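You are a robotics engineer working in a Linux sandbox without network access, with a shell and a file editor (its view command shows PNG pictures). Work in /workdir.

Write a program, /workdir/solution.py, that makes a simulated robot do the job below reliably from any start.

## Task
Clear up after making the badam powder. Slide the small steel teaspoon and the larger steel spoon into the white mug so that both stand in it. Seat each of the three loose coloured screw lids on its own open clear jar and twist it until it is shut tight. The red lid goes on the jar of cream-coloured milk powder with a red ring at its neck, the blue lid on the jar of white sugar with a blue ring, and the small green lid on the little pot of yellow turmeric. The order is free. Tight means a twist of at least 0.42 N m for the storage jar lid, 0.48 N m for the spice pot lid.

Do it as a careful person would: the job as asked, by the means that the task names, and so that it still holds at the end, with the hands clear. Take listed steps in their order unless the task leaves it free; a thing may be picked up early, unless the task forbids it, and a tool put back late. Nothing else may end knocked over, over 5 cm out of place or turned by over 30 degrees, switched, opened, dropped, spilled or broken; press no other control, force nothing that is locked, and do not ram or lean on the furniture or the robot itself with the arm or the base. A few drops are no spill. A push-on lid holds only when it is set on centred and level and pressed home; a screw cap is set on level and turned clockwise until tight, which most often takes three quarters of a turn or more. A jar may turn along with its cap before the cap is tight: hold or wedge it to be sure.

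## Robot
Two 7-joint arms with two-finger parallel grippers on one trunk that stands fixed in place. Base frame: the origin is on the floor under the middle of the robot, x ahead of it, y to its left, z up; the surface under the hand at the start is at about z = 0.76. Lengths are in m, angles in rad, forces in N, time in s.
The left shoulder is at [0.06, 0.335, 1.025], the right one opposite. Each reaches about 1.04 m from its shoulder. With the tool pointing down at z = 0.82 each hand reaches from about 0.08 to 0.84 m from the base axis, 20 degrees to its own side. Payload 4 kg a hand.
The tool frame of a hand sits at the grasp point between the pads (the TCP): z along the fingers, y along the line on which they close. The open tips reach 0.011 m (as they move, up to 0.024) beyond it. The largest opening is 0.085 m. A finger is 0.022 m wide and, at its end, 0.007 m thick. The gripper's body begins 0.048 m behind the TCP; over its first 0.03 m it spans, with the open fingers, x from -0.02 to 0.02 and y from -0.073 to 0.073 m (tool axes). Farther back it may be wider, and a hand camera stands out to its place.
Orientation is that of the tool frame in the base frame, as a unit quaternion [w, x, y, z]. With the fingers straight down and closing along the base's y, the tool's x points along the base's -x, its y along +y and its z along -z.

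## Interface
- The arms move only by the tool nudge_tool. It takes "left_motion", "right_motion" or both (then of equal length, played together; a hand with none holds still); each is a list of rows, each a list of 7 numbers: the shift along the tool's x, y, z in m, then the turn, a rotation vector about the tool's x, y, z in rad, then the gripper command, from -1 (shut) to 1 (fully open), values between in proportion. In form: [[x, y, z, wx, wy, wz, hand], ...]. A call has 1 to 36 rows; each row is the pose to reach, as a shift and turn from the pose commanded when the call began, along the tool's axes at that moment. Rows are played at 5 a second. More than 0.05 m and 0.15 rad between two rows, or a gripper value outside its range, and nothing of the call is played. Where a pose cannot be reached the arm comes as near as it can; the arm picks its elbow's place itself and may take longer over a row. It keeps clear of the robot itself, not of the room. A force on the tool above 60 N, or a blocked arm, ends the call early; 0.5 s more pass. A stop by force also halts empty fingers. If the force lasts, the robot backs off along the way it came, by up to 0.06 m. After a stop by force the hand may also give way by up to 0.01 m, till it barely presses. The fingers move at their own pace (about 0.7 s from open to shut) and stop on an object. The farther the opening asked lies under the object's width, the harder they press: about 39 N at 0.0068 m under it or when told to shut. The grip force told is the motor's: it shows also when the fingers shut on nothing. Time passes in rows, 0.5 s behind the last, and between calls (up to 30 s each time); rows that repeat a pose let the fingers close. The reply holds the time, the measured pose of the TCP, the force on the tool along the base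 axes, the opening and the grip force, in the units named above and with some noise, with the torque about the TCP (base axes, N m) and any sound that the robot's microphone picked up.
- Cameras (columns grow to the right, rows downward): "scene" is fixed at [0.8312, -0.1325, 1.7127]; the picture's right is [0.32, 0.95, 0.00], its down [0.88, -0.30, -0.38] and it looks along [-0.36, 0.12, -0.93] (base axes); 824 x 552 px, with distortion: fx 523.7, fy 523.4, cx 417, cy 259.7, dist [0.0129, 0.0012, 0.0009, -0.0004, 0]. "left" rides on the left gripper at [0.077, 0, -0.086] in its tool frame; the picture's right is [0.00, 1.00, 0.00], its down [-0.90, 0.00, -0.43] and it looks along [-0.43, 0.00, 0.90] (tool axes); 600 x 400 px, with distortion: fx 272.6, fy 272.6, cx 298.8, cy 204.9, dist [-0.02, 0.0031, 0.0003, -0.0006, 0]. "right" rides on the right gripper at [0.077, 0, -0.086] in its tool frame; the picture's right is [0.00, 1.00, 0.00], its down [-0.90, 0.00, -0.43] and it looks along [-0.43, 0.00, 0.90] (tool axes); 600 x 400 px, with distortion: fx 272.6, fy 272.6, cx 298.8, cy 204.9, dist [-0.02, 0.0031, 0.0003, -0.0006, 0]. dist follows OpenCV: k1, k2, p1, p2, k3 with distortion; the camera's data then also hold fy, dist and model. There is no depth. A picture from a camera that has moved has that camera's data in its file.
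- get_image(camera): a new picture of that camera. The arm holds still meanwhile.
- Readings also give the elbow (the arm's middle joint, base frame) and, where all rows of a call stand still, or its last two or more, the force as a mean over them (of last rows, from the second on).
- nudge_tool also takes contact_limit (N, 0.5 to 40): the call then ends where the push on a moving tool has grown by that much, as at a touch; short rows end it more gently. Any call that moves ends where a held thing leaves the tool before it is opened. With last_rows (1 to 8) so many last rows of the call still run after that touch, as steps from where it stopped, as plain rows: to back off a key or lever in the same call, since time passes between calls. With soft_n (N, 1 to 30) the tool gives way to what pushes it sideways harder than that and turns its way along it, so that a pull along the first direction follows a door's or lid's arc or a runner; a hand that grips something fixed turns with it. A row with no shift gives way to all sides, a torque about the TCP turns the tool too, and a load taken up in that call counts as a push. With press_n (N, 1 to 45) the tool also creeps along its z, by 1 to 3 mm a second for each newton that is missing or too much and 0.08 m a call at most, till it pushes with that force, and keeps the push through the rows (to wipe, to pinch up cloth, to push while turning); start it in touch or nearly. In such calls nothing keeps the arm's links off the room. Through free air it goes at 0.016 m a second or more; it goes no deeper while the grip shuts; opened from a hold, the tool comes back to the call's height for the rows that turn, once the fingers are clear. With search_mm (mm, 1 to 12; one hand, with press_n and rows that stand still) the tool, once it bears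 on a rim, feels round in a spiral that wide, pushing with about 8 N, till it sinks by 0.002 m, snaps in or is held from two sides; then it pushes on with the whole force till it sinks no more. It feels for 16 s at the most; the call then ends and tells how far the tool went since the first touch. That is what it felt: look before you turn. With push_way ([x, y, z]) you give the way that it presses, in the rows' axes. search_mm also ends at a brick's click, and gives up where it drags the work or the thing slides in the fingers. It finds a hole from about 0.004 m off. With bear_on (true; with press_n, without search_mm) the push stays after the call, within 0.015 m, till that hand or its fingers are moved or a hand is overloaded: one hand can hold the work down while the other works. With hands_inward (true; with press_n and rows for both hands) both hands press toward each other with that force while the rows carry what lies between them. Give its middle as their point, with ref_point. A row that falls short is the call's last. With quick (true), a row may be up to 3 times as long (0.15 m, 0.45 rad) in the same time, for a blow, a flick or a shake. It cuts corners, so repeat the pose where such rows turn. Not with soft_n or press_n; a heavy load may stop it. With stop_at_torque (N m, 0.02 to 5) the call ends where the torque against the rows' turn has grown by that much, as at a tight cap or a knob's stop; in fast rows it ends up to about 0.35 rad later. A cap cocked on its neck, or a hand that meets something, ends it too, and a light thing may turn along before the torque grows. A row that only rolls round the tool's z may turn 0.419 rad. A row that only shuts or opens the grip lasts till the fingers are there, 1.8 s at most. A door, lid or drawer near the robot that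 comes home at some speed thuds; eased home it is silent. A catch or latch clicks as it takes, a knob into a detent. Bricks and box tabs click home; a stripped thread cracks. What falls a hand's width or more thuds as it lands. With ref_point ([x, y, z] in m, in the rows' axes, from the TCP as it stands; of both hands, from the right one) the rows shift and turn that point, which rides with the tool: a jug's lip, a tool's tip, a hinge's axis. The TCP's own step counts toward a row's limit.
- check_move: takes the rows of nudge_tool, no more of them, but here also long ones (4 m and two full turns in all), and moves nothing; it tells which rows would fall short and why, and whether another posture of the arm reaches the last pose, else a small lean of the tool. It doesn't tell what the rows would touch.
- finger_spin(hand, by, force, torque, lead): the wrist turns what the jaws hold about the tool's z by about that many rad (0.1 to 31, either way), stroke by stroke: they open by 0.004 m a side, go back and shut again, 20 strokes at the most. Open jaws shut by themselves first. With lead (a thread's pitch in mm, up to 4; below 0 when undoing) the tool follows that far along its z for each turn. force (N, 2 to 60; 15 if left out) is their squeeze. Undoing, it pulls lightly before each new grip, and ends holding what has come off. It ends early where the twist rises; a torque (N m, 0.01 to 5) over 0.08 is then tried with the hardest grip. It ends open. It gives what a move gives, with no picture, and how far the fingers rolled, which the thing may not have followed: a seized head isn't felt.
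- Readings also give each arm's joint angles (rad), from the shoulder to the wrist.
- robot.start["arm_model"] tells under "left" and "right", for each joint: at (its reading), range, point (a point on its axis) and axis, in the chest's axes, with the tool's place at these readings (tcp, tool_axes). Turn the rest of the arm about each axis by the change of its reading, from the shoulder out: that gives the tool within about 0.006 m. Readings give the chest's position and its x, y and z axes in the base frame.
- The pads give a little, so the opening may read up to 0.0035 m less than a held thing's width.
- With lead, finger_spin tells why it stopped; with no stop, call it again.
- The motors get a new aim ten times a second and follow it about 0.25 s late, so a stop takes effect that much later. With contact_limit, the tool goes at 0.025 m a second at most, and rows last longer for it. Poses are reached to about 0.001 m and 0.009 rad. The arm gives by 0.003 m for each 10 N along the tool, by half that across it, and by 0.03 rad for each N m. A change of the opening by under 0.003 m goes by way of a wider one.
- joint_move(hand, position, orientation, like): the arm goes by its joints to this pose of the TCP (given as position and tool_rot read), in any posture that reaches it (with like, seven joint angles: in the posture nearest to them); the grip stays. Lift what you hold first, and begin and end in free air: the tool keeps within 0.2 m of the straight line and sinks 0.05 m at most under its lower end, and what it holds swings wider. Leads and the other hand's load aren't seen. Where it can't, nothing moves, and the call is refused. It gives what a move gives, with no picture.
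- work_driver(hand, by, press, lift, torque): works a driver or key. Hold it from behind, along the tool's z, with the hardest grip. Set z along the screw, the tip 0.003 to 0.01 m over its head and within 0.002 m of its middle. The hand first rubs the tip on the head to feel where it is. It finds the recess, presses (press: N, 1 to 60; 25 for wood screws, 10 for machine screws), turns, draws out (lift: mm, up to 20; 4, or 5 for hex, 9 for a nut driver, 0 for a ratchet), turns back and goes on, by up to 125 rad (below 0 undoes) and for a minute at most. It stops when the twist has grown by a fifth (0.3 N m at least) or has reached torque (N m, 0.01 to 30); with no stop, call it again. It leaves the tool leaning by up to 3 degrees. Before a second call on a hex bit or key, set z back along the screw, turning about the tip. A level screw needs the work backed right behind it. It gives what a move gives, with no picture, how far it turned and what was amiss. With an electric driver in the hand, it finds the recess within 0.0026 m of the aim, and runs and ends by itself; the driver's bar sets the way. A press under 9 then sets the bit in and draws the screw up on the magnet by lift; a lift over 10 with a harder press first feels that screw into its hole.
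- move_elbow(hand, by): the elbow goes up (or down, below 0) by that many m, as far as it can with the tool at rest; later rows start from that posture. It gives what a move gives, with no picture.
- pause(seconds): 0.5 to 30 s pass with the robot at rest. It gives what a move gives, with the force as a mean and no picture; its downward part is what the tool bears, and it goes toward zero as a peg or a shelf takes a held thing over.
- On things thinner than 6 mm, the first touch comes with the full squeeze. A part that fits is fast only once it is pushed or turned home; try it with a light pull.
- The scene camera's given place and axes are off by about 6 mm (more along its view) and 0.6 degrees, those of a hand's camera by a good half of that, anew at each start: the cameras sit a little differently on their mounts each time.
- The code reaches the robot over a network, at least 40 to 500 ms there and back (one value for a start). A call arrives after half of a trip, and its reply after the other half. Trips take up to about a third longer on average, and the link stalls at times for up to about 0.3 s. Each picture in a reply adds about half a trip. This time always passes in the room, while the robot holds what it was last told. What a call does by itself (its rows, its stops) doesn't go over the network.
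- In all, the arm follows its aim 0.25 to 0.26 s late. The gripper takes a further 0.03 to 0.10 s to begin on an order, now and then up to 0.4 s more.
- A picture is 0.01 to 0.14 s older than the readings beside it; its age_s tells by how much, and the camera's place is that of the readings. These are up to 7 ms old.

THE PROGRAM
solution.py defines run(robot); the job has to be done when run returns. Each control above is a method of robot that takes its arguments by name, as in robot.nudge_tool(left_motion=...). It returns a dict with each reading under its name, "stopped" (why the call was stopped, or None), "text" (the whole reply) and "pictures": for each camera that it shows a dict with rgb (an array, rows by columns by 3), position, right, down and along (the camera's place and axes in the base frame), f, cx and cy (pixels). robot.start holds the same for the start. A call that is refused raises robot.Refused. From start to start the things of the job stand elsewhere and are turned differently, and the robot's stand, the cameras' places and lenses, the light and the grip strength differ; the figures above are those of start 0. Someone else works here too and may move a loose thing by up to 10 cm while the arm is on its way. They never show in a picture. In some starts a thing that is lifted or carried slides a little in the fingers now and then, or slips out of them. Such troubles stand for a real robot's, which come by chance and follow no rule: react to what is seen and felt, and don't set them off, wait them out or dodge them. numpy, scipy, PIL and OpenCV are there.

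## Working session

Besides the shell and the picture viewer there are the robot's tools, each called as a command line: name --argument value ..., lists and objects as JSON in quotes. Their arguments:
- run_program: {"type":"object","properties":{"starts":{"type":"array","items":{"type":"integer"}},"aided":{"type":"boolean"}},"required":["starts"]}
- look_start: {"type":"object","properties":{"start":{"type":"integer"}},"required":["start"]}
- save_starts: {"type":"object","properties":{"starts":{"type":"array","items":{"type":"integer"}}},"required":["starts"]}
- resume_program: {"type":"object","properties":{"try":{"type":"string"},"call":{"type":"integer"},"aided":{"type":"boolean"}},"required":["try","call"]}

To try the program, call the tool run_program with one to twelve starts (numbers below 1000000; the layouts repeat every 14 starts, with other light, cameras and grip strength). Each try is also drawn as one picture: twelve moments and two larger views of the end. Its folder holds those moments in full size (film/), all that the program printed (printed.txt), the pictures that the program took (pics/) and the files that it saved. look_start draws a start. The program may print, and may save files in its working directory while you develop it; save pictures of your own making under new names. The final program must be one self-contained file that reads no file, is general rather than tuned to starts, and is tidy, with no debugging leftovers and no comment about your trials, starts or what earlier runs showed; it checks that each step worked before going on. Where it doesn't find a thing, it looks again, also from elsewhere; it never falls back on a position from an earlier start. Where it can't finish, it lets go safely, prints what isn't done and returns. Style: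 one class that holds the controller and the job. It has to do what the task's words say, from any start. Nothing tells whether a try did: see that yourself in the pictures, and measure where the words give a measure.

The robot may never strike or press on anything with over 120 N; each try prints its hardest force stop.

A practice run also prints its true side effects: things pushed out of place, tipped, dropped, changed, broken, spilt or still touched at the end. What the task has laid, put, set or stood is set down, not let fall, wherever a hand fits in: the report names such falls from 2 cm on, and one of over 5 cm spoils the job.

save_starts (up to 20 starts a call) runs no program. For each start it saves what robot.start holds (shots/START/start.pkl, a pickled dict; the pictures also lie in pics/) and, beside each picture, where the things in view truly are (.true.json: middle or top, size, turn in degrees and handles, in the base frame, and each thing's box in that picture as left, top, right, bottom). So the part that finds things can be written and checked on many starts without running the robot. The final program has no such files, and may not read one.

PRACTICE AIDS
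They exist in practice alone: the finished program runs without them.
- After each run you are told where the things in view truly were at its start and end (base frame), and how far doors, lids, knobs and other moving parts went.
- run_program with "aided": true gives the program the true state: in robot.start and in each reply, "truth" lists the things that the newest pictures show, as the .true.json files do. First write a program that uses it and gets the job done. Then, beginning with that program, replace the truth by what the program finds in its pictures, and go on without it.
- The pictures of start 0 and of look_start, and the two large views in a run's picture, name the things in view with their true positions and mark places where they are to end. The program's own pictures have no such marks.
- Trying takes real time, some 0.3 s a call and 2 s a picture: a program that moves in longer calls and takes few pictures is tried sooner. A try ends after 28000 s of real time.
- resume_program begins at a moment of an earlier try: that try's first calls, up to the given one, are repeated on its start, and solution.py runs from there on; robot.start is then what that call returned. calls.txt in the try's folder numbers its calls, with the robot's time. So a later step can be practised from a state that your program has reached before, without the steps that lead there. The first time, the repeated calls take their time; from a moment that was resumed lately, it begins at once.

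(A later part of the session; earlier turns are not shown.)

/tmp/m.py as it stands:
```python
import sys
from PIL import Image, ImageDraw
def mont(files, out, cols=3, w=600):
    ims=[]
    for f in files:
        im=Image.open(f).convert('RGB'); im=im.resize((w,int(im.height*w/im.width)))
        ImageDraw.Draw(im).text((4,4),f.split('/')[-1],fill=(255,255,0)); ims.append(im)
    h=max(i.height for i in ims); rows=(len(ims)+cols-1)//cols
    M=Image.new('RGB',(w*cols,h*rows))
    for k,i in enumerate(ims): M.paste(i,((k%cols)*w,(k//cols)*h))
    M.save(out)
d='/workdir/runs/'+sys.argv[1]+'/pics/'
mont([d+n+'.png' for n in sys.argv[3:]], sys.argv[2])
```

View /tmp/ends.png

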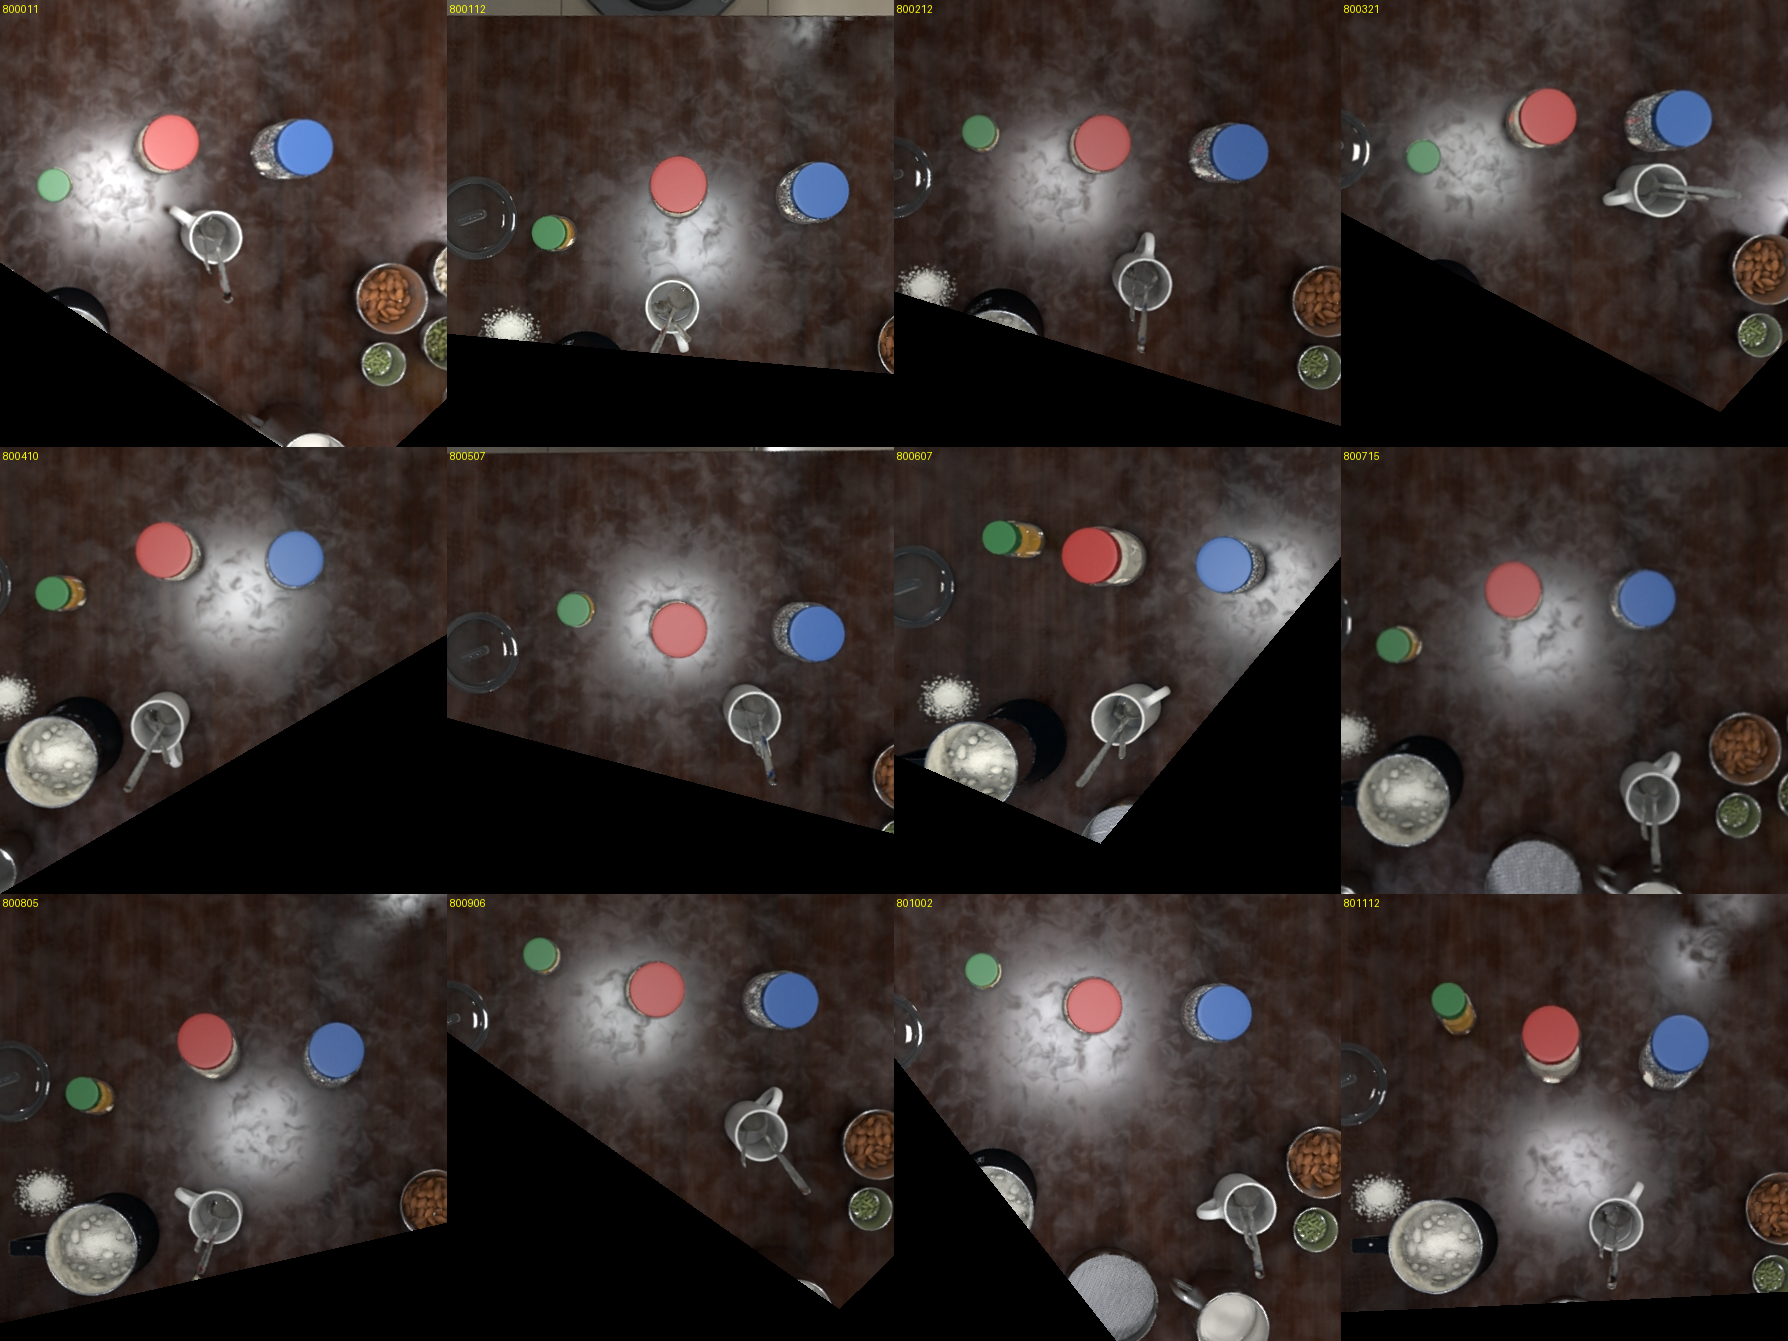

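```bash
cd /workdir; python3 /tmp/m.py 056_start801002 /tmp/a.png 230_scene 254_scene 278_scene; cat src/a_vision.py; sed -n 268,292p src/d_job.py; python3 -m pyflakes solution.py 2>&1 | head; grep -n "open(\|pickle\|truth\|print(" solution.py
```

```text
def project(view, points):
    """Column and row at which a view shows points; far outside the picture for those behind it."""
    x, y, z = np.moveaxis((points - view.position) @ view.axes, -1, 0)
    x, y = np.clip([x, y] / np.maximum(z, 1e-6), -2, 2)
    k1, k2, p1, p2, k3 = view.dist
    r2 = x * x + y * y
    stretch = 1 + r2 * (k1 + r2 * (k2 + r2 * k3))
    return (view.f * (x * stretch + 2 * p1 * x * y + p2 * (r2 + 2 * x * x)) + view.cx,
            view.fy * (y * stretch + 2 * p2 * x * y + p1 * (r2 + 2 * y * y)) + view.cy)


def colours_at(view, points):
    """Colours that a view shows at a grid of points; NaN outside the picture."""
    columns, rows = np.float32(project(view, points))
    return cv2.remap(view.rgb, columns, rows, cv2.INTER_LINEAR, borderValue=(np.nan,) * 3)


def remounted(view, error):
    """The view of a camera that sits shifted and turned by error, six numbers in its own axes."""
    return Record(**{**vars(view), "position": view.position + view.axes @ error[:3],
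                     "axes": view.axes @ Rotation.from_rotvec(error[3:]).as_matrix()})


def colour_cast(rgb):
    """The colour, of mean 1, in which a picture shows its whitest things."""
    pixels = np.float32(rgb[rgb.max(2) < 250]) + 1
    whitest = pixels[pixels.min(1) >= np.percentile(pixels.min(1), 97)]
    return np.median(whitest / whitest.mean(1, keepdims=True), 0)


def tint(rgb, colour):
    """How strongly pixels show a colour, whatever white glare lies on them."""
    r, g, b = np.moveaxis(rgb, -1, 0)
    if colour == "red":
        return r - g - 0.7 * np.abs(g - b)
    if colour == "blue":
        return b - r + 0.3 * (g - r)
    if colour == "green":
        return 2 * g - r - b - np.abs(r - b) / 2
    return np.minimum(np.minimum(r, g), b)


def flatten(view, middle, height, reach, cell):
    """A map of the plane at a height round a point, rows along x, and the place of its first cell."""
    steps = np.arange(-reach, reach + cell / 2, cell)
    grid = np.stack(np.meshgrid(middle[0] + steps, middle[1] + steps, [TABLE + height], indexing="ij"), -1)[:, :, 0]
    return colours_at(view, grid), grid[0, 0, :2]


def slid(image, by):
    """An image with each cell taken from a fraction of cells farther on."""
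    return cv2.warpAffine(image, np.float32([[1, 0, -by[1]], [0, 1, -by[0]]]), image.shape[1::-1],
                          borderValue=(np.nan,) * 3)


def pile(maps, offsets):
    """Mean of maps, each taken from a whole number of cells farther on."""
    total = np.zeros_like(maps[0])
    rows, columns = total.shape
    for image, (i, j) in zip(maps, np.rint(offsets).astype(int)):
        total[max(0, -i):rows - max(0, i), max(0, -j):columns - max(0, j)] += \
            image[max(0, i):rows + min(0, i), max(0, j):columns + min(0, j)]
    return total / len(maps)


def peak(score, origin, cell):
    """The highest score in a map and its place."""
    index = np.unravel_index(np.argmax(score), score.shape)
    return score[index], origin + cell * np.array(index)


def match_circle(view, circle, middle, reach):
    """Scores from 0 to 1 and places of the best matches for a coloured disc or ring within reach of a point."""
    cell, gap = 0.002, 2.2
    rgb, origin = flatten(view, middle, circle.height, reach + circle.radius + 0.008, cell)
    strength = ndimage.gaussian_filter(tint(rgb, circle.colour), 0.6)
    normals = AROUND[::3, :2]
    answers = []
    for normal in normals:
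        inside, outside = slid(strength, -gap * normal), slid(strength, gap * normal)
        if circle.kind == "disc":
            answer = np.minimum(inside - outside, inside - 10) / 40
        elif circle.kind == "ring":
            answer = np.minimum(strength - np.maximum(inside, outside), strength + 3) / 16
        else:
            answer = np.minimum(strength - (inside + outside) / 2, 2 * (strength - inside) + 4) / 14
        answers.append(np.nan_to_num(np.clip(answer, -0.3, 1)))
    score = pile(answers, normals * circle.radius / cell)
    tops = np.argwhere(score == ndimage.maximum_filter(score, 25))
    return sorted(((score[i, j], origin + cell * np.array([i, j])) for i, j in tops), key=lambda top: -top[0])[:8]


def spoon_pattern(length):
    """For a spoon's handle and for its bowl, which lies toward x: the outline as points with outward
    directions, the points where steel glints, and the points just outside where the table is calm."""
    sides = np.array([(x, side * (0.0225 - 0.016 * x), side * np.pi / 2)
                      for x in np.linspace(-0.47, 0.16, 12) for side in (-1, 1)])
    bowl = np.array([(0.345 + 0.158 * np.cos(a), 0.104 * np.sin(a), np.arctan2(0.158 * np.sin(a), 0.104 * np.cos(a)))
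                     for a in np.linspace(-2.75, 2.75, 20)])
    sides, bowl = sides * [length, length, 1], bowl * [length, length, 1]
    end = np.array([(-0.485, 0.0), (-0.46, 0.0)]) * length
    beyond = np.array([(-length / 2 - gap, 0.0) for gap in (0.008, 0.014, 0.02)])
    hollow = np.array([(0.28, 0.0), (0.35, 0.0), (0.43, 0.0)]) * length
    around = bowl[::2, :2] + 0.008 * np.c_[np.cos(bowl[::2, 2]), np.sin(bowl[::2, 2])]
    return (sides, end, beyond), (bowl, hollow, around)


def match_spoon(view, length, middle, reach, cell, yaws, taken=()):
    """Score, and x, y and yaw, of the best match for a spoon within reach of a point but off the places taken."""
    rgb, origin = flatten(view, middle, 0.055 * length, reach + 0.5 * length + 0.025, cell)
    rgb = ndimage.gaussian_filter(rgb, (0.6, 0.6, 0))
    warmth = ndimage.gaussian_filter((rgb[..., 0] - rgb[..., 1]) / (rgb[..., 0] + rgb[..., 1] + 30), 0.001 / cell)
    down, across = np.gradient(np.log(rgb.sum(2) + 90), cell)
    steep, facing = np.hypot(down, across), np.arctan2(across, down)
    busy = ndimage.gaussian_filter(steep, 0.0015 / cell)
    busy = np.nan_to_num(np.float32(busy / (busy + 25)), nan=0.5)
    answers = []
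    for angle in np.arange(24) * np.pi / 12:
        step = level(angle)[:2] * 0.002 / cell
        edge = steep / (steep + 20) * (np.cos(facing - angle) ** 6 - 0.3)
        steel = np.clip((slid(warmth, step) - slid(warmth, -step)) / 0.05, -1, 1)
        answers.append(np.nan_to_num(np.float32(edge + 0.1 * steel)))
    places = origin + cell * np.moveaxis(np.indices(busy.shape), 0, -1)
    free = np.abs(places - middle[:2]).max(2) <= reach
    for place in taken:
        free &= np.linalg.norm(places - place[:2], axis=2) > 0.04
    best = (0.0, None)
    for yaw in yaws:
        turn = np.array([level(yaw)[:2], level(yaw + np.pi / 2)[:2]]) / cell
        product = free
        for outline, glints, calm in spoon_pattern(length):
            edges = [answers[i] for i in np.rint((outline[:, 2] + yaw) * 12 / np.pi).astype(int) % 24]
            product = product * np.maximum(0, pile(edges, outline[:, :2] @ turn)
                                           + 0.3 * pile([busy] * len(glints), glints @ turn)
                                           - 0.4 * pile([busy] * len(calm), calm @ turn))
        score, place = peak(np.sqrt(product), origin, cell)
        if score >= best[0]:
            best = score, np.r_[place, wrap(yaw)]
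    return best


def trace(view, circle, span, middle, axes, radius):
    """Find a circle's outline within span of where it is expected, round middle in the x-y plane of axes.

    Returns rows of a ray in the camera's axes and how far below the circle that bit of outline lies:
    a lid is outlined by its top edge where its wall faces away, and elsewhere by its bottom edge.
    """
    outward = AROUND @ axes.T
    drop = LID_HEIGHT * (outward @ (view.position - middle) > radius) * (circle.kind == "disc")
    feet = middle + radius * outward - drop[:, None] * axes[:, 2]
    pixel = np.linalg.norm(middle - view.position) / view.f
    steps = np.arange(-span - 3 * pixel, span + 3 * pixel, pixel / 4)
    rgb = colours_at(view, feet[:, None] + steps[:, None] * outward[:, None])
    strength = tint(rgb, circle.colour)
    if circle.kind == "disc":
        falls = [np.maximum(0, -ndimage.gaussian_filter1d(np.maximum(profile, 0), 3, order=1))
                 for profile in (strength, 300 * strength / (rgb.sum(2) + 40))]
        answer = 4 * np.sqrt(falls[0] * falls[1])
    else:
        width = 0.0012 / pixel * 4 + 2
        answer = -width ** 2 * ndimage.gaussian_filter1d(strength, width, order=2, truncate=3)
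    answer = np.nan_to_num(answer)
    best = answer.argmax(1)
    weight = np.maximum(0, answer - 0.6 * answer.max(1, keepdims=True))
    weight *= np.abs(np.arange(len(steps)) - best[:, None]) < 9
    found = weight @ steps / (weight.sum(1) + 1e-9) - 0.4 * pixel * (circle.kind == "disc")
    clear = (answer.max(1) > 3) & (np.abs(found) < span) & ~np.isnan(strength).any(1)
    return np.c_[(feet + found[:, None] * outward - view.position) @ view.axes, drop][clear]


def misfit(view, outline, middle, axes, radius):
    """How far each traced ray passes outside a circle round middle in the x-y plane of axes."""
    eye, rays = (view.position - middle) @ axes, outline[:, :3] @ view.axes.T @ axes
    hits = eye[:2] - rays[:, :2] * ((eye[2] + outline[:, 3]) / rays[:, 2])[:, None]
    return np.linalg.norm(hits, axis=1) - radius


def best_fit(errors, start):
    """Parameters that make errors, given in metres, small; wild ones count for little."""
    for scale in (0.0015, 0.0004):
        start = least_squares(errors, start, loss="cauchy", f_scale=scale, x_scale=0.001).x
    return start


def fit_circle(view, circle, shape_of, start, spans):
    """Fit the parameters from which shape_of gives a circle's middle, axes and radius to its outline in a view.

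    Returns them with the share of the whole outline that agrees.
    """
    for span in spans:
        outline = trace(view, circle, span, *shape_of(start))
        if len(outline) < 20:
            return start, 0.0
        start = best_fit(lambda guess: misfit(view, outline, *shape_of(guess)), start)
    tolerance = 1.5 * np.linalg.norm(shape_of(start)[0] - view.position) / view.f
    return start, np.sum(np.abs(misfit(view, outline, *shape_of(start))) < tolerance) / len(AROUND)


def lying(circle):
    """The shape_of for a level circle at its usual height, with x, y and the radius as the parameters."""
    return lambda guess: (np.r_[guess[:2], TABLE + circle.height], np.eye(3), guess[2])


def mouth(view, place):
    """Colours on the mug's rim, in the first row, and on rings within it, as shares of the rim's usual colour."""
    radii = (MUG.radius - 0.001) * np.linspace(1, 0.2, 17)
    colours = colours_at(view, np.r_[place, TABLE + MUG.rim] + radii[:, None, None] * AROUND)
    return colours / (np.nanmedian(colours[0], 0) + 1)


def white_and_hollow(colours):
    """Whether a mouth has an evenly bright rim round a shade of the same hue, unlike a steel bowl or a filled jar."""
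    dull, bright = np.nanpercentile(colours[0].min(1), (30, 80))
    shade, hue = colours[3:].mean(2), np.ptp(colours[3:], axis=2)
    return dull > 0.83 * bright and np.nanmedian(shade) < 0.82 and np.nanmedian(hue / (shade + 0.02)) < 0.085


def fit_mount(views, circle, places):
    """A camera's mounting error from views of one lid found at places; also the lid's place and the misfit."""
    fit = np.r_[np.zeros(6), np.mean(places, 0), circle.radius]
    for span in (0.005, 0.002):
        outlines = [trace(remounted(view, fit[:6]), circle, span, *lying(circle)(np.r_[place, fit[8]]))
                    for view, place in zip(views, places)]

        def errors(guess):
            seen = [misfit(remounted(view, guess[:6]), outline, *lying(circle)(guess[6:]))
                    for view, outline in zip(views, outlines)]
            return np.concatenate(seen + [0.06 * guess[:3], 0.04 * guess[3:6]])

        fit = best_fit(errors, fit)
        places = [fit[6:8]] * len(views)
    return fit[:6], fit[6:8], np.percentile(np.abs(errors(fit)), 80)


def fit_offset(view, seen, true):
    """The least mounting error that explains why a view shows the true points at the seen ones."""
    def errors(guess):
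        pixels = np.subtract(project(remounted(view, guess), true), project(view, seen))
        return np.r_[pixels.ravel(), 60 * guess[:3], 40 * guess[3:]]

    return least_squares(errors, np.zeros(6), x_scale=0.001).x
            self.set_grip(hand, SHUT)
            if not self.holds(hand, 2 * jar.radius - 0.007):
                raise RuntimeError(f"the fingers get no hold on the {colour} jar")

    def wedge(self, colour, plan, force):
        """Draw a wide jar by its lid into the V between the other hand's fingertips, until it bears with a force."""
        outward = level(plan.hold.path[-1][3])
        for _ in range(5 * JARS[colour].wedged):
            pushes = [np.dot(self.state[hand + "_wrist_force"], outward) for hand in (plan.hand, plan.hold.hand)]
            missing = force - (pushes[0] - pushes[1]) / 2
            if abs(missing) < 1.2:
                break
            step = np.clip(missing * GIVE, -0.008, 0.008)
            self.move(plan.hand, shifted(self.pose(plan.hand), -step * outward), step=0.003, rest=2)

    def centre_jar(self, colour, plan):
        """Wedge a wide jar lightly, and shift it sideways for as long as it bears on one fingertip alone."""
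        left = level(plan.hold.path[-1][3] + np.pi / 2)
        for _ in range(4 * JARS[colour].wedged):
            self.wedge(colour, plan, 5)
            skew = self.state[plan.hold.hand + "_wrist_torque"][2]
            if abs(skew) < 0.14:
                break
            self.move(plan.hand, shifted(self.pose(plan.hand), -0.003 * np.sign(skew) * left), rest=2)

python3.13: No module named pyflakes
1236:                print(f"The {colour} lid is tight: it bore a twist of {max(twists):.2f} N m.")
1533:                print(f"While clearing the hands: {trouble}.")
1568:                print(f"Setback: {trouble}.")
1572:                print(f"Not done: the {job} " + ("lid is not tight." if job in JARS else "is not in the mug."))
1574:            print(f"Not done: the {colour} jar is not back in its place.")
```

View /tmp/a.png

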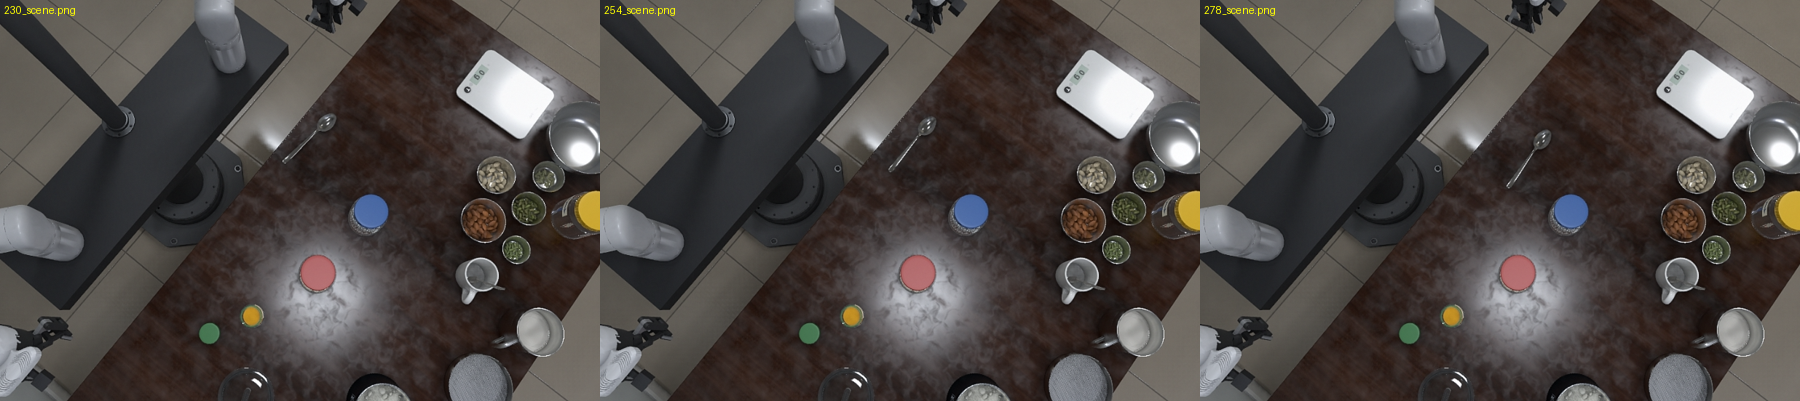

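```bash
cd /workdir; cmp solution.py final_056.py && echo unchanged
```

```text
unchanged
```

run_program --starts '[900011,900112,900206,900314,900407,900508,900607,900707,900810,900909,901010,901109]'

```text
start 900011: the program ran to its end; ended at 587 s after 266 calls; force stops 0; side effects: none; picture: runs/057_start900011/film.png
truly, at the start (base frame, m): teaspoon middle [0.469, 0.084, 0.767], turned 106.0 degrees; mug top [0.906, 0.189, 0.767], turned 154.0 degrees; spoon middle [0.5, 0.2, 0.769], turned 0.0 degrees; storage jar middle [0.67, 0.05, 0.821], turned -90.0 degrees; storage jar middle [0.68, 0.25, 0.821], turned -90.0 degrees; spice pot middle [0.662, -0.135, 0.804], turned 25.0 degrees; spice pot lid middle [0.55, -0.22, 0.767], turned -90.0 degrees; storage jar lid middle [0.5, -0.07, 0.767], turned -90.0 degrees; storage jar lid middle [0.53, 0.35, 0.767], turned -90.0 degrees; big grinder jar lid middle [0.721, -0.296, 0.78], turned -70.0 degrees; dial middle [0.72, -0.475, 0.808], turned to 0.0 degrees (shut 0.0, open 355.0); kitchen timer middle [0.72, -0.475, 0.777], turned -100.0 degrees
truly, at the end (base frame, m): teaspoon middle [0.921, 0.183, 0.827], turned -168.0 degrees; mug top [0.906, 0.189, 0.767], turned 154.0 degrees; spoon middle [0.932, 0.199, 0.846], turned 176.0 degrees; storage jar middle [0.672, 0.054, 0.821], turned -88.0 degrees; storage jar middle [0.677, 0.254, 0.821], turned -85.0 degrees; spice pot middle [0.665, -0.128, 0.804], turned 24.0 degrees
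truly, parts that move: dial turns from 0 (shut) to 355 (open) degrees: 0 at the start, 0 to 0 on the way, 0 at the end; kitchen scale tare button slides from 0 (shut) to 2 (open) mm: -0 at the start, -0 to -0 on the way, -0 at the end; mixer speed dial turns from 0 (shut) to 120 (open) degrees: 0 at the start, 0 to 0 on the way, 0 at the end; small grinder jar beater turns from 0 (shut) to 360 (open) degrees: -0 at the start, -0 to -0 on the way, -0 at the end; mixer pulse button slides from 0 (shut) to 4 (open) mm: -0 at the start, -0 to -0 on the way, -0 at the end
The red lid is tight: it bore a twist of 0.58 N m.
The blue lid is tight: it bore a twist of 0.60 N m.
The green lid is tight: it bore a twist of 0.64 N m.

start 900112: the program ran to its end; ended at 557 s after 277 calls; force stops 0; side effects: none; picture: runs/057_start900112/film.png
truly, at the start (base frame, m): teaspoon middle [0.516, 0.042, 0.767], turned -16.0 degrees; mug top [0.914, 0.176, 0.767], turned 131.0 degrees; spoon middle [0.461, 0.149, 0.769], turned 6.0 degrees; storage jar middle [0.67, 0.05, 0.821], turned -90.0 degrees; storage jar middle [0.68, 0.25, 0.821], turned -90.0 degrees; spice pot middle [0.723, -0.146, 0.804], turned 101.0 degrees; storage jar lid middle [0.5, -0.07, 0.767], turned -90.0 degrees; spice pot lid middle [0.55, -0.22, 0.767], turned -90.0 degrees; storage jar lid middle [0.53, 0.35, 0.767], turned -90.0 degrees; big grinder jar lid middle [0.721, -0.296, 0.78], turned -70.0 degrees
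truly, at the end (base frame, m): teaspoon middle [0.929, 0.163, 0.83], turned 173.0 degrees; spoon middle [0.943, 0.176, 0.844], turned 164.0 degrees; storage jar middle [0.669, 0.054, 0.821], turned -88.0 degrees; storage jar middle [0.678, 0.255, 0.821], turned -85.0 degrees; spice pot middle [0.726, -0.137, 0.804], turned 99.0 degrees
truly, parts that move: kitchen scale tare button slides from 0 (shut) to 2 (open) mm: -0 at the start, -0 to -0 on the way, -0 at the end; dial turns from 0 (shut) to 355 (open) degrees: 0 at the start, 0 to 0 on the way, 0 at the end; mixer speed dial turns from 0 (shut) to 120 (open) degrees: 0 at the start, 0 to 0 on the way, 0 at the end; mixer pulse button slides from 0 (shut) to 4 (open) mm: -0 at the start, -0 to -0 on the way, -0 at the end; small grinder jar beater turns from 0 (shut) to 360 (open) degrees: -0 at the start, -0 to -0 on the way, -0 at the end
The red lid is tight: it bore a twist of 0.54 N m.
The blue lid is tight: it bore a twist of 0.60 N m.
The green lid is tight: it bore a twist of 0.65 N m.

start 900206: the program ran to its end; ended at 525 s after 267 calls; force stops 0; side effects: none; picture: runs/057_start900206/film.png
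truly, at the start (base frame, m): teaspoon middle [0.414, 0.022, 0.767], turned 117.0 degrees; mug top [0.927, 0.244, 0.767], turned -78.0 degrees; spoon middle [0.383, 0.276, 0.769], turned 81.0 degrees; storage jar middle [0.62, 0.0, 0.821], turned -90.0 degrees; storage jar middle [0.63, 0.2, 0.821], turned -90.0 degrees; spice pot middle [0.558, -0.171, 0.804], turned 162.0 degrees; storage jar lid middle [0.45, -0.12, 0.767], turned -90.0 degrees; spice pot lid middle [0.5, -0.27, 0.767], turned -90.0 degrees; storage jar lid middle [0.48, 0.3, 0.767], turned -90.0 degrees; big grinder jar lid middle [0.671, -0.346, 0.78], turned -70.0 degrees
truly, at the end (base frame, m): teaspoon middle [0.947, 0.235, 0.831], turned -174.0 degrees; mug top [0.927, 0.244, 0.767], turned -78.0 degrees; spoon middle [0.956, 0.25, 0.845], turned 172.0 degrees; storage jar middle [0.618, 0.005, 0.821], turned -91.0 degrees; storage jar middle [0.628, 0.203, 0.821], turned -86.0 degrees; spice pot middle [0.56, -0.164, 0.804], turned 159.0 degrees; spice pot lid middle [0.56, -0.164, 0.844], turned 11.0 degrees; storage jar lid middle [0.628, 0.203, 0.879], turned 13.0 degrees; dial middle [0.67, -0.525, 0.808], turned to 0.0 degrees (shut 0.0, open 355.0)
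truly, parts that move: dial turns from 0 (shut) to 355 (open) degrees: 0 at the start, 0 to 0 on the way, 0 at the end; kitchen scale tare button slides from 0 (shut) to 2 (open) mm: -0 at the start, -0 to -0 on the way, -0 at the end; mixer speed dial turns from 0 (shut) to 120 (open) degrees: 0 at the start, 0 to 0 on the way, 0 at the end; mixer pulse button slides from 0 (shut) to 4 (open) mm: -0 at the start, -0 to -0 on the way, -0 at the end; mixer motor coupler turns from 0 (shut) to 360 (open) degrees: -0 at the start, -0 to -0 on the way, -0 at the end
The red lid is tight: it bore a twist of 0.60 N m.
The blue lid is tight: it bore a twist of 0.58 N m.
The green lid is tight: it bore a twist of 0.63 N m.

start 900314: the program ran to its end; ended at 582 s after 271 calls; force stops 0; side effects: none; picture: runs/057_start900314/film.png
truly, at the start (base frame, m): teaspoon middle [0.386, -0.063, 0.767], turned -22.0 degrees; mug top [0.88, -0.057, 0.767], turned 21.0 degrees; spoon middle [0.43, 0.083, 0.769], turned 143.0 degrees; storage jar middle [0.62, -0.05, 0.821], turned -90.0 degrees; storage jar middle [0.63, 0.15, 0.821], turned -90.0 degrees; spice pot middle [0.676, -0.224, 0.804], turned -12.0 degrees; storage jar lid middle [0.48, 0.25, 0.767], turned -90.0 degrees; storage jar lid middle [0.45, -0.17, 0.767], turned -90.0 degrees; spice pot lid middle [0.5, -0.32, 0.767], turned -90.0 degrees; big grinder jar lid middle [0.671, -0.396, 0.78], turned -70.0 degrees
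truly, at the end (base frame, m): teaspoon middle [0.901, -0.057, 0.829], turned -130.0 degrees; mug top [0.88, -0.057, 0.767], turned 21.0 degrees; spoon middle [0.906, -0.066, 0.843], turned 150.0 degrees; storage jar middle [0.618, -0.042, 0.821], turned -96.0 degrees; storage jar middle [0.628, 0.154, 0.821], turned -85.0 degrees; spice pot middle [0.679, -0.213, 0.804], turned -14.0 degrees
truly, parts that move: kitchen scale tare button slides from 0 (shut) to 2 (open) mm: -0 at the start, -0 to -0 on the way, -0 at the end; dial turns from 0 (shut) to 355 (open) degrees: 0 at the start, 0 to 0 on the way, 0 at the end; big grinder jar lid pin slides from 0 (shut) to 3 (open) mm: -0 at the start, -0 to -0 on the way, -0 at the end; mixer speed dial turns from 0 (shut) to 120 (open) degrees: 0 at the start, 0 to 0 on the way, 0 at the end; mixer pulse button slides from 0 (shut) to 4 (open) mm: -0 at the start, -0 to -0 on the way, -0 at the end
The red lid is tight: it bore a twist of 0.59 N m.
The blue lid is tight: it bore a twist of 0.61 N m.
The green lid is tight: it bore a twist of 0.63 N m.

start 900407: the program ran to its end; ended at 619 s after 291 calls; force stops 0; side effects: none; picture: runs/057_start900407/film.png
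truly, at the start (base frame, m): teaspoon middle [0.414, 0.007, 0.767], turned 23.0 degrees; mug top [0.735, 0.179, 0.767], turned -75.0 degrees; spoon middle [0.411, 0.103, 0.769], turned 176.0 degrees; storage jar middle [0.62, 0.0, 0.821], turned -90.0 degrees; storage jar middle [0.63, 0.2, 0.821], turned -90.0 degrees; spice pot middle [0.678, -0.183, 0.804], turned -56.0 degrees; storage jar lid middle [0.48, 0.3, 0.767], turned -90.0 degrees; storage jar lid middle [0.45, -0.12, 0.767], turned -90.0 degrees; spice pot lid middle [0.5, -0.27, 0.767], turned -90.0 degrees; mug middle [0.74, 0.162, 0.807], turned -75.0 degrees; big grinder jar lid middle [0.671, -0.346, 0.78], turned -70.0 degrees
truly, at the end (base frame, m): teaspoon middle [0.747, 0.194, 0.827], turned -80.0 degrees; mug top [0.735, 0.18, 0.767], turned -77.0 degrees; spoon middle [0.758, 0.195, 0.843], turned -156.0 degrees; storage jar middle [0.616, 0.006, 0.821], turned -89.0 degrees; storage jar middle [0.631, 0.201, 0.821], turned -87.0 degrees; spice pot middle [0.682, -0.178, 0.804], turned -57.0 degrees; dial middle [0.67, -0.525, 0.808], turned to 0.0 degrees (shut 0.0, open 355.0); storage jar lid middle [0.631, 0.201, 0.879], turned 12.0 degrees
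truly, parts that move: dial turns from 0 (shut) to 355 (open) degrees: 0 at the start, 0 to 0 on the way, 0 at the end; kitchen scale tare button slides from 0 (shut) to 2 (open) mm: -0 at the start, -0 to -0 on the way, -0 at the end; mixer speed dial turns from 0 (shut) to 120 (open) degrees: 0 at the start, 0 to 0 on the way, 0 at the end; mixer pulse button slides from 0 (shut) to 4 (open) mm: -0 at the start, -0 to -0 on the way, -0 at the end
The red lid is tight: it bore a twist of 0.60 N m.
The blue lid is tight: it bore a twist of 0.60 N m.
Setback: the fingers missed the spoon.
The green lid is tight: it bore a twist of 0.65 N m.

start 900508: the program ran to its end; ended at 835 s after 378 calls; force stops 0; side effects: none; picture: runs/057_start900508/film.png
truly, at the start (base frame, m): teaspoon middle [0.587, -0.018, 0.767], turned -85.0 degrees; mug top [0.878, 0.071, 0.767], turned 170.0 degrees; spoon middle [0.484, 0.117, 0.769], turned -168.0 degrees; storage jar middle [0.67, 0.0, 0.821], turned -90.0 degrees; storage jar middle [0.68, 0.2, 0.821], turned -90.0 degrees; spice pot middle [0.645, -0.185, 0.804], turned 155.0 degrees; storage jar lid middle [0.5, -0.12, 0.767], turned -90.0 degrees; spice pot lid middle [0.55, -0.27, 0.767], turned -90.0 degrees; storage jar lid middle [0.53, 0.3, 0.767], turned -90.0 degrees
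truly, at the end (base frame, m): teaspoon middle [0.886, 0.056, 0.826], turned 165.0 degrees; mug top [0.88, 0.069, 0.767], turned 166.0 degrees; spoon middle [0.91, 0.067, 0.845], turned 155.0 degrees; storage jar middle [0.671, 0.007, 0.821], turned -92.0 degrees; storage jar middle [0.68, 0.203, 0.821], turned -88.0 degrees; spice pot middle [0.647, -0.179, 0.804], turned 151.0 degrees
truly, parts that move: kitchen scale tare button slides from 0 (shut) to 2 (open) mm: -0 at the start, -0 to -0 on the way, -0 at the end; dial turns from 0 (shut) to 355 (open) degrees: 0 at the start, 0 to 0 on the way, 0 at the end; mixer speed dial turns from 0 (shut) to 120 (open) degrees: 0 at the start, 0 to 0 on the way, 0 at the end
The red lid is tight: it bore a twist of 0.60 N m.
The blue lid is tight: it bore a twist of 0.59 N m.
Setback: the right hand stopped short: stopped in row 1 (right hand): the held thing left the tool; the commanded pose is now the measured one.
Setback: the right hand stopped short: stopped in row 3 (right hand): the held thing left the tool; the commanded pose is now the measured one.
Setback: the left hand stopped short: stopped in row 3 (left hand): the held thing left the tool; the commanded pose is now the measured one.
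The green lid is tight: it bore a twist of 0.65 N m.
Setback: the left hand stopped short: stopped in row 2 (left hand): the held thing left the tool; the commanded pose is now the measured one.

start 900607: the program ran to its end; ended at 598 s after 283 calls; force stops 0; side effects: none; picture: runs/057_start900607/film.png
truly, at the start (base frame, m): teaspoon middle [0.476, -0.055, 0.767], turned 87.0 degrees; mug top [0.859, 0.166, 0.767], turned 19.0 degrees; spoon middle [0.481, 0.276, 0.769], turned 79.0 degrees; storage jar middle [0.72, 0.05, 0.821], turned -90.0 degrees; storage jar middle [0.73, 0.25, 0.821], turned -90.0 degrees; spice pot middle [0.689, -0.115, 0.804], turned 107.0 degrees; storage jar lid middle [0.55, -0.07, 0.767], turned -90.0 degrees; spice pot lid middle [0.6, -0.22, 0.767], turned -90.0 degrees; storage jar lid middle [0.58, 0.35, 0.767], turned -90.0 degrees
truly, at the end (base frame, m): teaspoon middle [0.875, 0.154, 0.828], turned -160.0 degrees; spoon middle [0.886, 0.172, 0.844], turned 180.0 degrees; storage jar middle [0.725, 0.051, 0.821], turned -90.0 degrees; storage jar middle [0.723, 0.251, 0.821], turned -86.0 degrees; spice pot middle [0.691, -0.107, 0.804], turned 99.0 degrees
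truly, parts that move: kitchen scale tare button slides from 0 (shut) to 2 (open) mm: -0 at the start, -0 to -0 on the way, -0 at the end; dial turns from 0 (shut) to 355 (open) degrees: 0 at the start, 0 to 0 on the way, 0 at the end; mixer speed dial turns from 0 (shut) to 120 (open) degrees: 0 at the start, 0 to 0 on the way, 0 at the end; mixer pulse button slides from 0 (shut) to 4 (open) mm: -0 at the start, -0 to -0 on the way, -0 at the end
The red lid is tight: it bore a twist of 0.57 N m.
The blue lid is tight: it bore a twist of 0.57 N m.
The green lid is tight: it bore a twist of 0.62 N m.

start 900707: the program ran to its end; ended at 564 s after 278 calls; force stops 0; side effects: none; picture: runs/057_start900707/film.png
truly, at the start (base frame, m): teaspoon middle [0.378, 0.178, 0.767], turned -135.0 degrees; mug top [0.862, 0.039, 0.767], turned 120.0 degrees; spoon middle [0.356, 0.368, 0.769], turned -87.0 degrees; storage jar middle [0.62, 0.0, 0.821], turned -90.0 degrees; storage jar middle [0.63, 0.2, 0.821], turned -90.0 degrees; spice pot middle [0.586, -0.149, 0.804], turned -52.0 degrees; storage jar lid middle [0.45, -0.12, 0.767], turned -90.0 degrees; storage jar lid middle [0.48, 0.3, 0.767], turned -90.0 degrees; spice pot lid middle [0.5, -0.27, 0.767], turned -90.0 degrees; big grinder jar lid middle [0.671, -0.346, 0.78], turned -70.0 degrees
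truly, at the end (base frame, m): teaspoon middle [0.884, 0.037, 0.829], turned -136.0 degrees; mug top [0.863, 0.038, 0.767], turned 120.0 degrees; spoon middle [0.89, 0.032, 0.843], turned 155.0 degrees; storage jar middle [0.618, 0.009, 0.821], turned -84.0 degrees; storage jar middle [0.63, 0.2, 0.821], turned -106.0 degrees; spice pot middle [0.587, -0.141, 0.804], turned -54.0 degrees; dial middle [0.67, -0.525, 0.808], turned to 0.0 degrees (shut 0.0, open 355.0); storage jar lid middle [0.63, 0.2, 0.879], turned -9.0 degrees
truly, parts that move: dial turns from 0 (shut) to 355 (open) degrees: 0 at the start, 0 to 0 on the way, 0 at the end; kitchen scale tare button slides from 0 (shut) to 2 (open) mm: -0 at the start, -0 to -0 on the way, -0 at the end; mixer speed dial turns from 0 (shut) to 120 (open) degrees: 0 at the start, 0 to 0 on the way, 0 at the end; big grinder jar lid pin slides from 0 (shut) to 3 (open) mm: -0 at the start, -0 to -0 on the way, -0 at the end; mixer pulse button slides from 0 (shut) to 4 (open) mm: -0 at the start, -0 to -0 on the way, -0 at the end; mixer motor coupler turns from 0 (shut) to 360 (open) degrees: -0 at the start, -0 to -0 on the way, -0 at the end
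The red lid is tight: it bore a twist of 0.57 N m.
The blue lid is tight: it bore a twist of 0.65 N m.
The green lid is tight: it bore a twist of 0.63 N m.

start 900810: the program ran to its end; ended at 615 s after 277 calls; force stops 0; side effects: none; picture: runs/057_start900810/film.png
truly, at the start (base frame, m): teaspoon middle [0.414, 0.218, 0.767], turned -175.0 degrees; mug top [0.838, 0.169, 0.767], turned 152.0 degrees; spoon middle [0.385, 0.051, 0.769], turned -49.0 degrees; storage jar middle [0.62, 0.0, 0.821], turned -90.0 degrees; storage jar middle [0.63, 0.2, 0.821], turned -90.0 degrees; spice pot middle [0.559, -0.173, 0.804], turned 162.0 degrees; storage jar lid middle [0.45, -0.12, 0.767], turned -90.0 degrees; spice pot lid middle [0.5, -0.27, 0.767], turned -90.0 degrees; big grinder jar lid middle [0.671, -0.346, 0.78], turned -70.0 degrees; storage jar lid middle [0.48, 0.3, 0.767], turned -90.0 degrees
truly, at the end (base frame, m): teaspoon middle [0.857, 0.157, 0.831], turned 151.0 degrees; mug top [0.838, 0.169, 0.767], turned 152.0 degrees; spoon middle [0.858, 0.19, 0.844], turned -150.0 degrees; storage jar middle [0.617, 0.008, 0.821], turned -101.0 degrees; storage jar middle [0.63, 0.202, 0.821], turned -87.0 degrees; spice pot middle [0.558, -0.168, 0.804], turned 159.0 degrees; spice pot lid middle [0.558, -0.168, 0.844], turned 9.0 degrees; storage jar lid middle [0.63, 0.202, 0.879], turned 12.0 degrees; dial middle [0.67, -0.525, 0.808], turned to 0.0 degrees (shut 0.0, open 355.0)
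truly, parts that move: dial turns from 0 (shut) to 355 (open) degrees: 0 at the start, 0 to 0 on the way, 0 at the end; kitchen scale tare button slides from 0 (shut) to 2 (open) mm: -0 at the start, -0 to -0 on the way, -0 at the end; mixer speed dial turns from 0 (shut) to 120 (open) degrees: 0 at the start, 0 to 0 on the way, 0 at the end; mixer pulse button slides from 0 (shut) to 4 (open) mm: -0 at the start, -0 to -0 on the way, -0 at the end; mixer motor coupler turns from 0 (shut) to 360 (open) degrees: -0 at the start, -0 to -0 on the way, -0 at the end
The red lid is tight: it bore a twist of 0.63 N m.
The blue lid is tight: it bore a twist of 0.61 N m.
The green lid is tight: it bore a twist of 0.65 N m.

start 900909: the program ran to its end; ended at 651 s after 298 calls; force stops 0; side effects: none; picture: runs/057_start900909/film.png
truly, at the start (base frame, m): teaspoon middle [0.534, -0.008, 0.767], turned -75.0 degrees; mug top [0.809, 0.028, 0.767], turned -121.0 degrees; spoon middle [0.524, 0.139, 0.769], turned -21.0 degrees; storage jar middle [0.67, -0.05, 0.821], turned -90.0 degrees; storage jar middle [0.68, 0.15, 0.821], turned -90.0 degrees; spice pot middle [0.725, -0.226, 0.804], turned -126.0 degrees; storage jar lid middle [0.5, -0.17, 0.767], turned -90.0 degrees; spice pot lid middle [0.55, -0.32, 0.767], turned -90.0 degrees; storage jar lid middle [0.53, 0.25, 0.767], turned -90.0 degrees; big grinder jar lid middle [0.721, -0.396, 0.78], turned -70.0 degrees
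truly, at the end (base frame, m): teaspoon middle [0.825, 0.012, 0.829], turned 179.0 degrees; mug top [0.812, 0.027, 0.767], turned -127.0 degrees; spoon middle [0.84, 0.029, 0.844], turned 169.0 degrees; storage jar middle [0.669, -0.046, 0.821], turned -91.0 degrees; storage jar middle [0.679, 0.151, 0.821], turned -87.0 degrees; spice pot middle [0.727, -0.219, 0.804], turned -134.0 degrees
truly, parts that move: dial turns from 0 (shut) to 355 (open) degrees: 0 at the start, 0 to 0 on the way, 0 at the end; mixer speed dial turns from 0 (shut) to 120 (open) degrees: 0 at the start, 0 to 0 on the way, 0 at the end; kitchen scale tare button slides from 0 (shut) to 2 (open) mm: -0 at the start, -0 to -0 on the way, -0 at the end; mixer pulse button slides from 0 (shut) to 4 (open) mm: -0 at the start, -0 to -0 on the way, -0 at the end; mixer motor coupler turns from 0 (shut) to 360 (open) degrees: -0 at the start, -0 to -0 on the way, -0 at the end
The red lid is tight: it bore a twist of 0.57 N m.
The blue lid is tight: it bore a twist of 0.61 N m.
Setback: the fingers missed the spoon.
The green lid is tight: it bore a twist of 0.67 N m.

start 901010: the program ran to its end; ended at 638 s after 307 calls; force stops 0; side effects: none; picture: runs/057_start901010/film.png
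truly, at the start (base frame, m): teaspoon middle [0.552, 0.059, 0.767], turned 90.0 degrees; mug top [0.899, 0.042, 0.767], turned 16.0 degrees; spoon middle [0.529, 0.171, 0.769], turned 2.0 degrees; storage jar middle [0.72, 0.05, 0.821], turned -90.0 degrees; storage jar middle [0.73, 0.25, 0.821], turned -90.0 degrees; spice pot middle [0.784, -0.147, 0.804], turned -1.0 degrees; storage jar lid middle [0.58, 0.35, 0.767], turned -90.0 degrees; storage jar lid middle [0.55, -0.07, 0.767], turned -90.0 degrees; spice pot lid middle [0.6, -0.22, 0.767], turned -90.0 degrees
truly, at the end (base frame, m): teaspoon middle [0.917, 0.038, 0.827], turned -140.0 degrees; mug top [0.899, 0.042, 0.767], turned 16.0 degrees; spoon middle [0.925, 0.03, 0.844], turned 141.0 degrees; storage jar middle [0.721, 0.052, 0.821], turned -91.0 degrees; storage jar middle [0.729, 0.251, 0.821], turned -87.0 degrees; spice pot middle [0.786, -0.145, 0.804], turned -8.0 degrees
truly, parts that move: kitchen scale tare button slides from 0 (shut) to 2 (open) mm: -0 at the start, -0 to -0 on the way, -0 at the end; big grinder jar lid pin slides from 0 (shut) to 3 (open) mm: -0 at the start, -0 to -0 on the way, -0 at the end; dial turns from 0 (shut) to 355 (open) degrees: 0 at the start, 0 to 0 on the way, 0 at the end; mixer speed dial turns from 0 (shut) to 120 (open) degrees: 0 at the start, 0 to 0 on the way, 0 at the end; mixer pulse button slides from 0 (shut) to 4 (open) mm: -0 at the start, -0 to -0 on the way, -0 at the end
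The red lid is tight: it bore a twist of 0.63 N m.
The blue lid is tight: it bore a twist of 0.57 N m.
The green lid is tight: it bore a twist of 0.65 N m.

start 901109: the program ran to its end; ended at 662 s after 322 calls; force stops 0; side effects: none; picture: runs/057_start901109/film.png
truly, at the start (base frame, m): teaspoon middle [0.429, -0.019, 0.767], turned -60.0 degrees; mug top [0.981, 0.165, 0.767], turned 144.0 degrees; spoon middle [0.453, 0.14, 0.769], turned -168.0 degrees; storage jar middle [0.67, -0.05, 0.821], turned -90.0 degrees; storage jar middle [0.68, 0.15, 0.821], turned -90.0 degrees; spice pot middle [0.745, -0.233, 0.804], turned -127.0 degrees; storage jar lid middle [0.5, -0.17, 0.767], turned -90.0 degrees; spice pot lid middle [0.55, -0.32, 0.767], turned -90.0 degrees; storage jar lid middle [0.53, 0.25, 0.767], turned -90.0 degrees
truly, at the end (base frame, m): teaspoon middle [0.995, 0.159, 0.826], turned -163.0 degrees; mug top [0.983, 0.165, 0.767], turned 147.0 degrees; spoon middle [1.017, 0.168, 0.853], turned 165.0 degrees; storage jar middle [0.664, -0.04, 0.821], turned -90.0 degrees; storage jar middle [0.677, 0.152, 0.821], turned -86.0 degrees; spice pot middle [0.751, -0.224, 0.804], turned -130.0 degrees
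truly, parts that move: kitchen scale tare button slides from 0 (shut) to 2 (open) mm: -0 at the start, -0 to -0 on the way, -0 at the end; dial turns from 0 (shut) to 355 (open) degrees: 0 at the start, 0 to 0 on the way, 0 at the end; mixer speed dial turns from 0 (shut) to 120 (open) degrees: 0 at the start, 0 to 0 on the way, 0 at the end; mixer pulse button slides from 0 (shut) to 4 (open) mm: -0 at the start, -0 to -0 on the way, -0 at the end; mixer motor coupler turns from 0 (shut) to 360 (open) degrees: -0 at the start, -0 to -0 on the way, -0 at the end
The red lid is tight: it bore a twist of 0.57 N m.
The blue lid is tight: it bore a twist of 0.59 N m.
Setback: the fingers missed the teaspoon.
The green lid is tight: it bore a twist of 0.67 N m.
```

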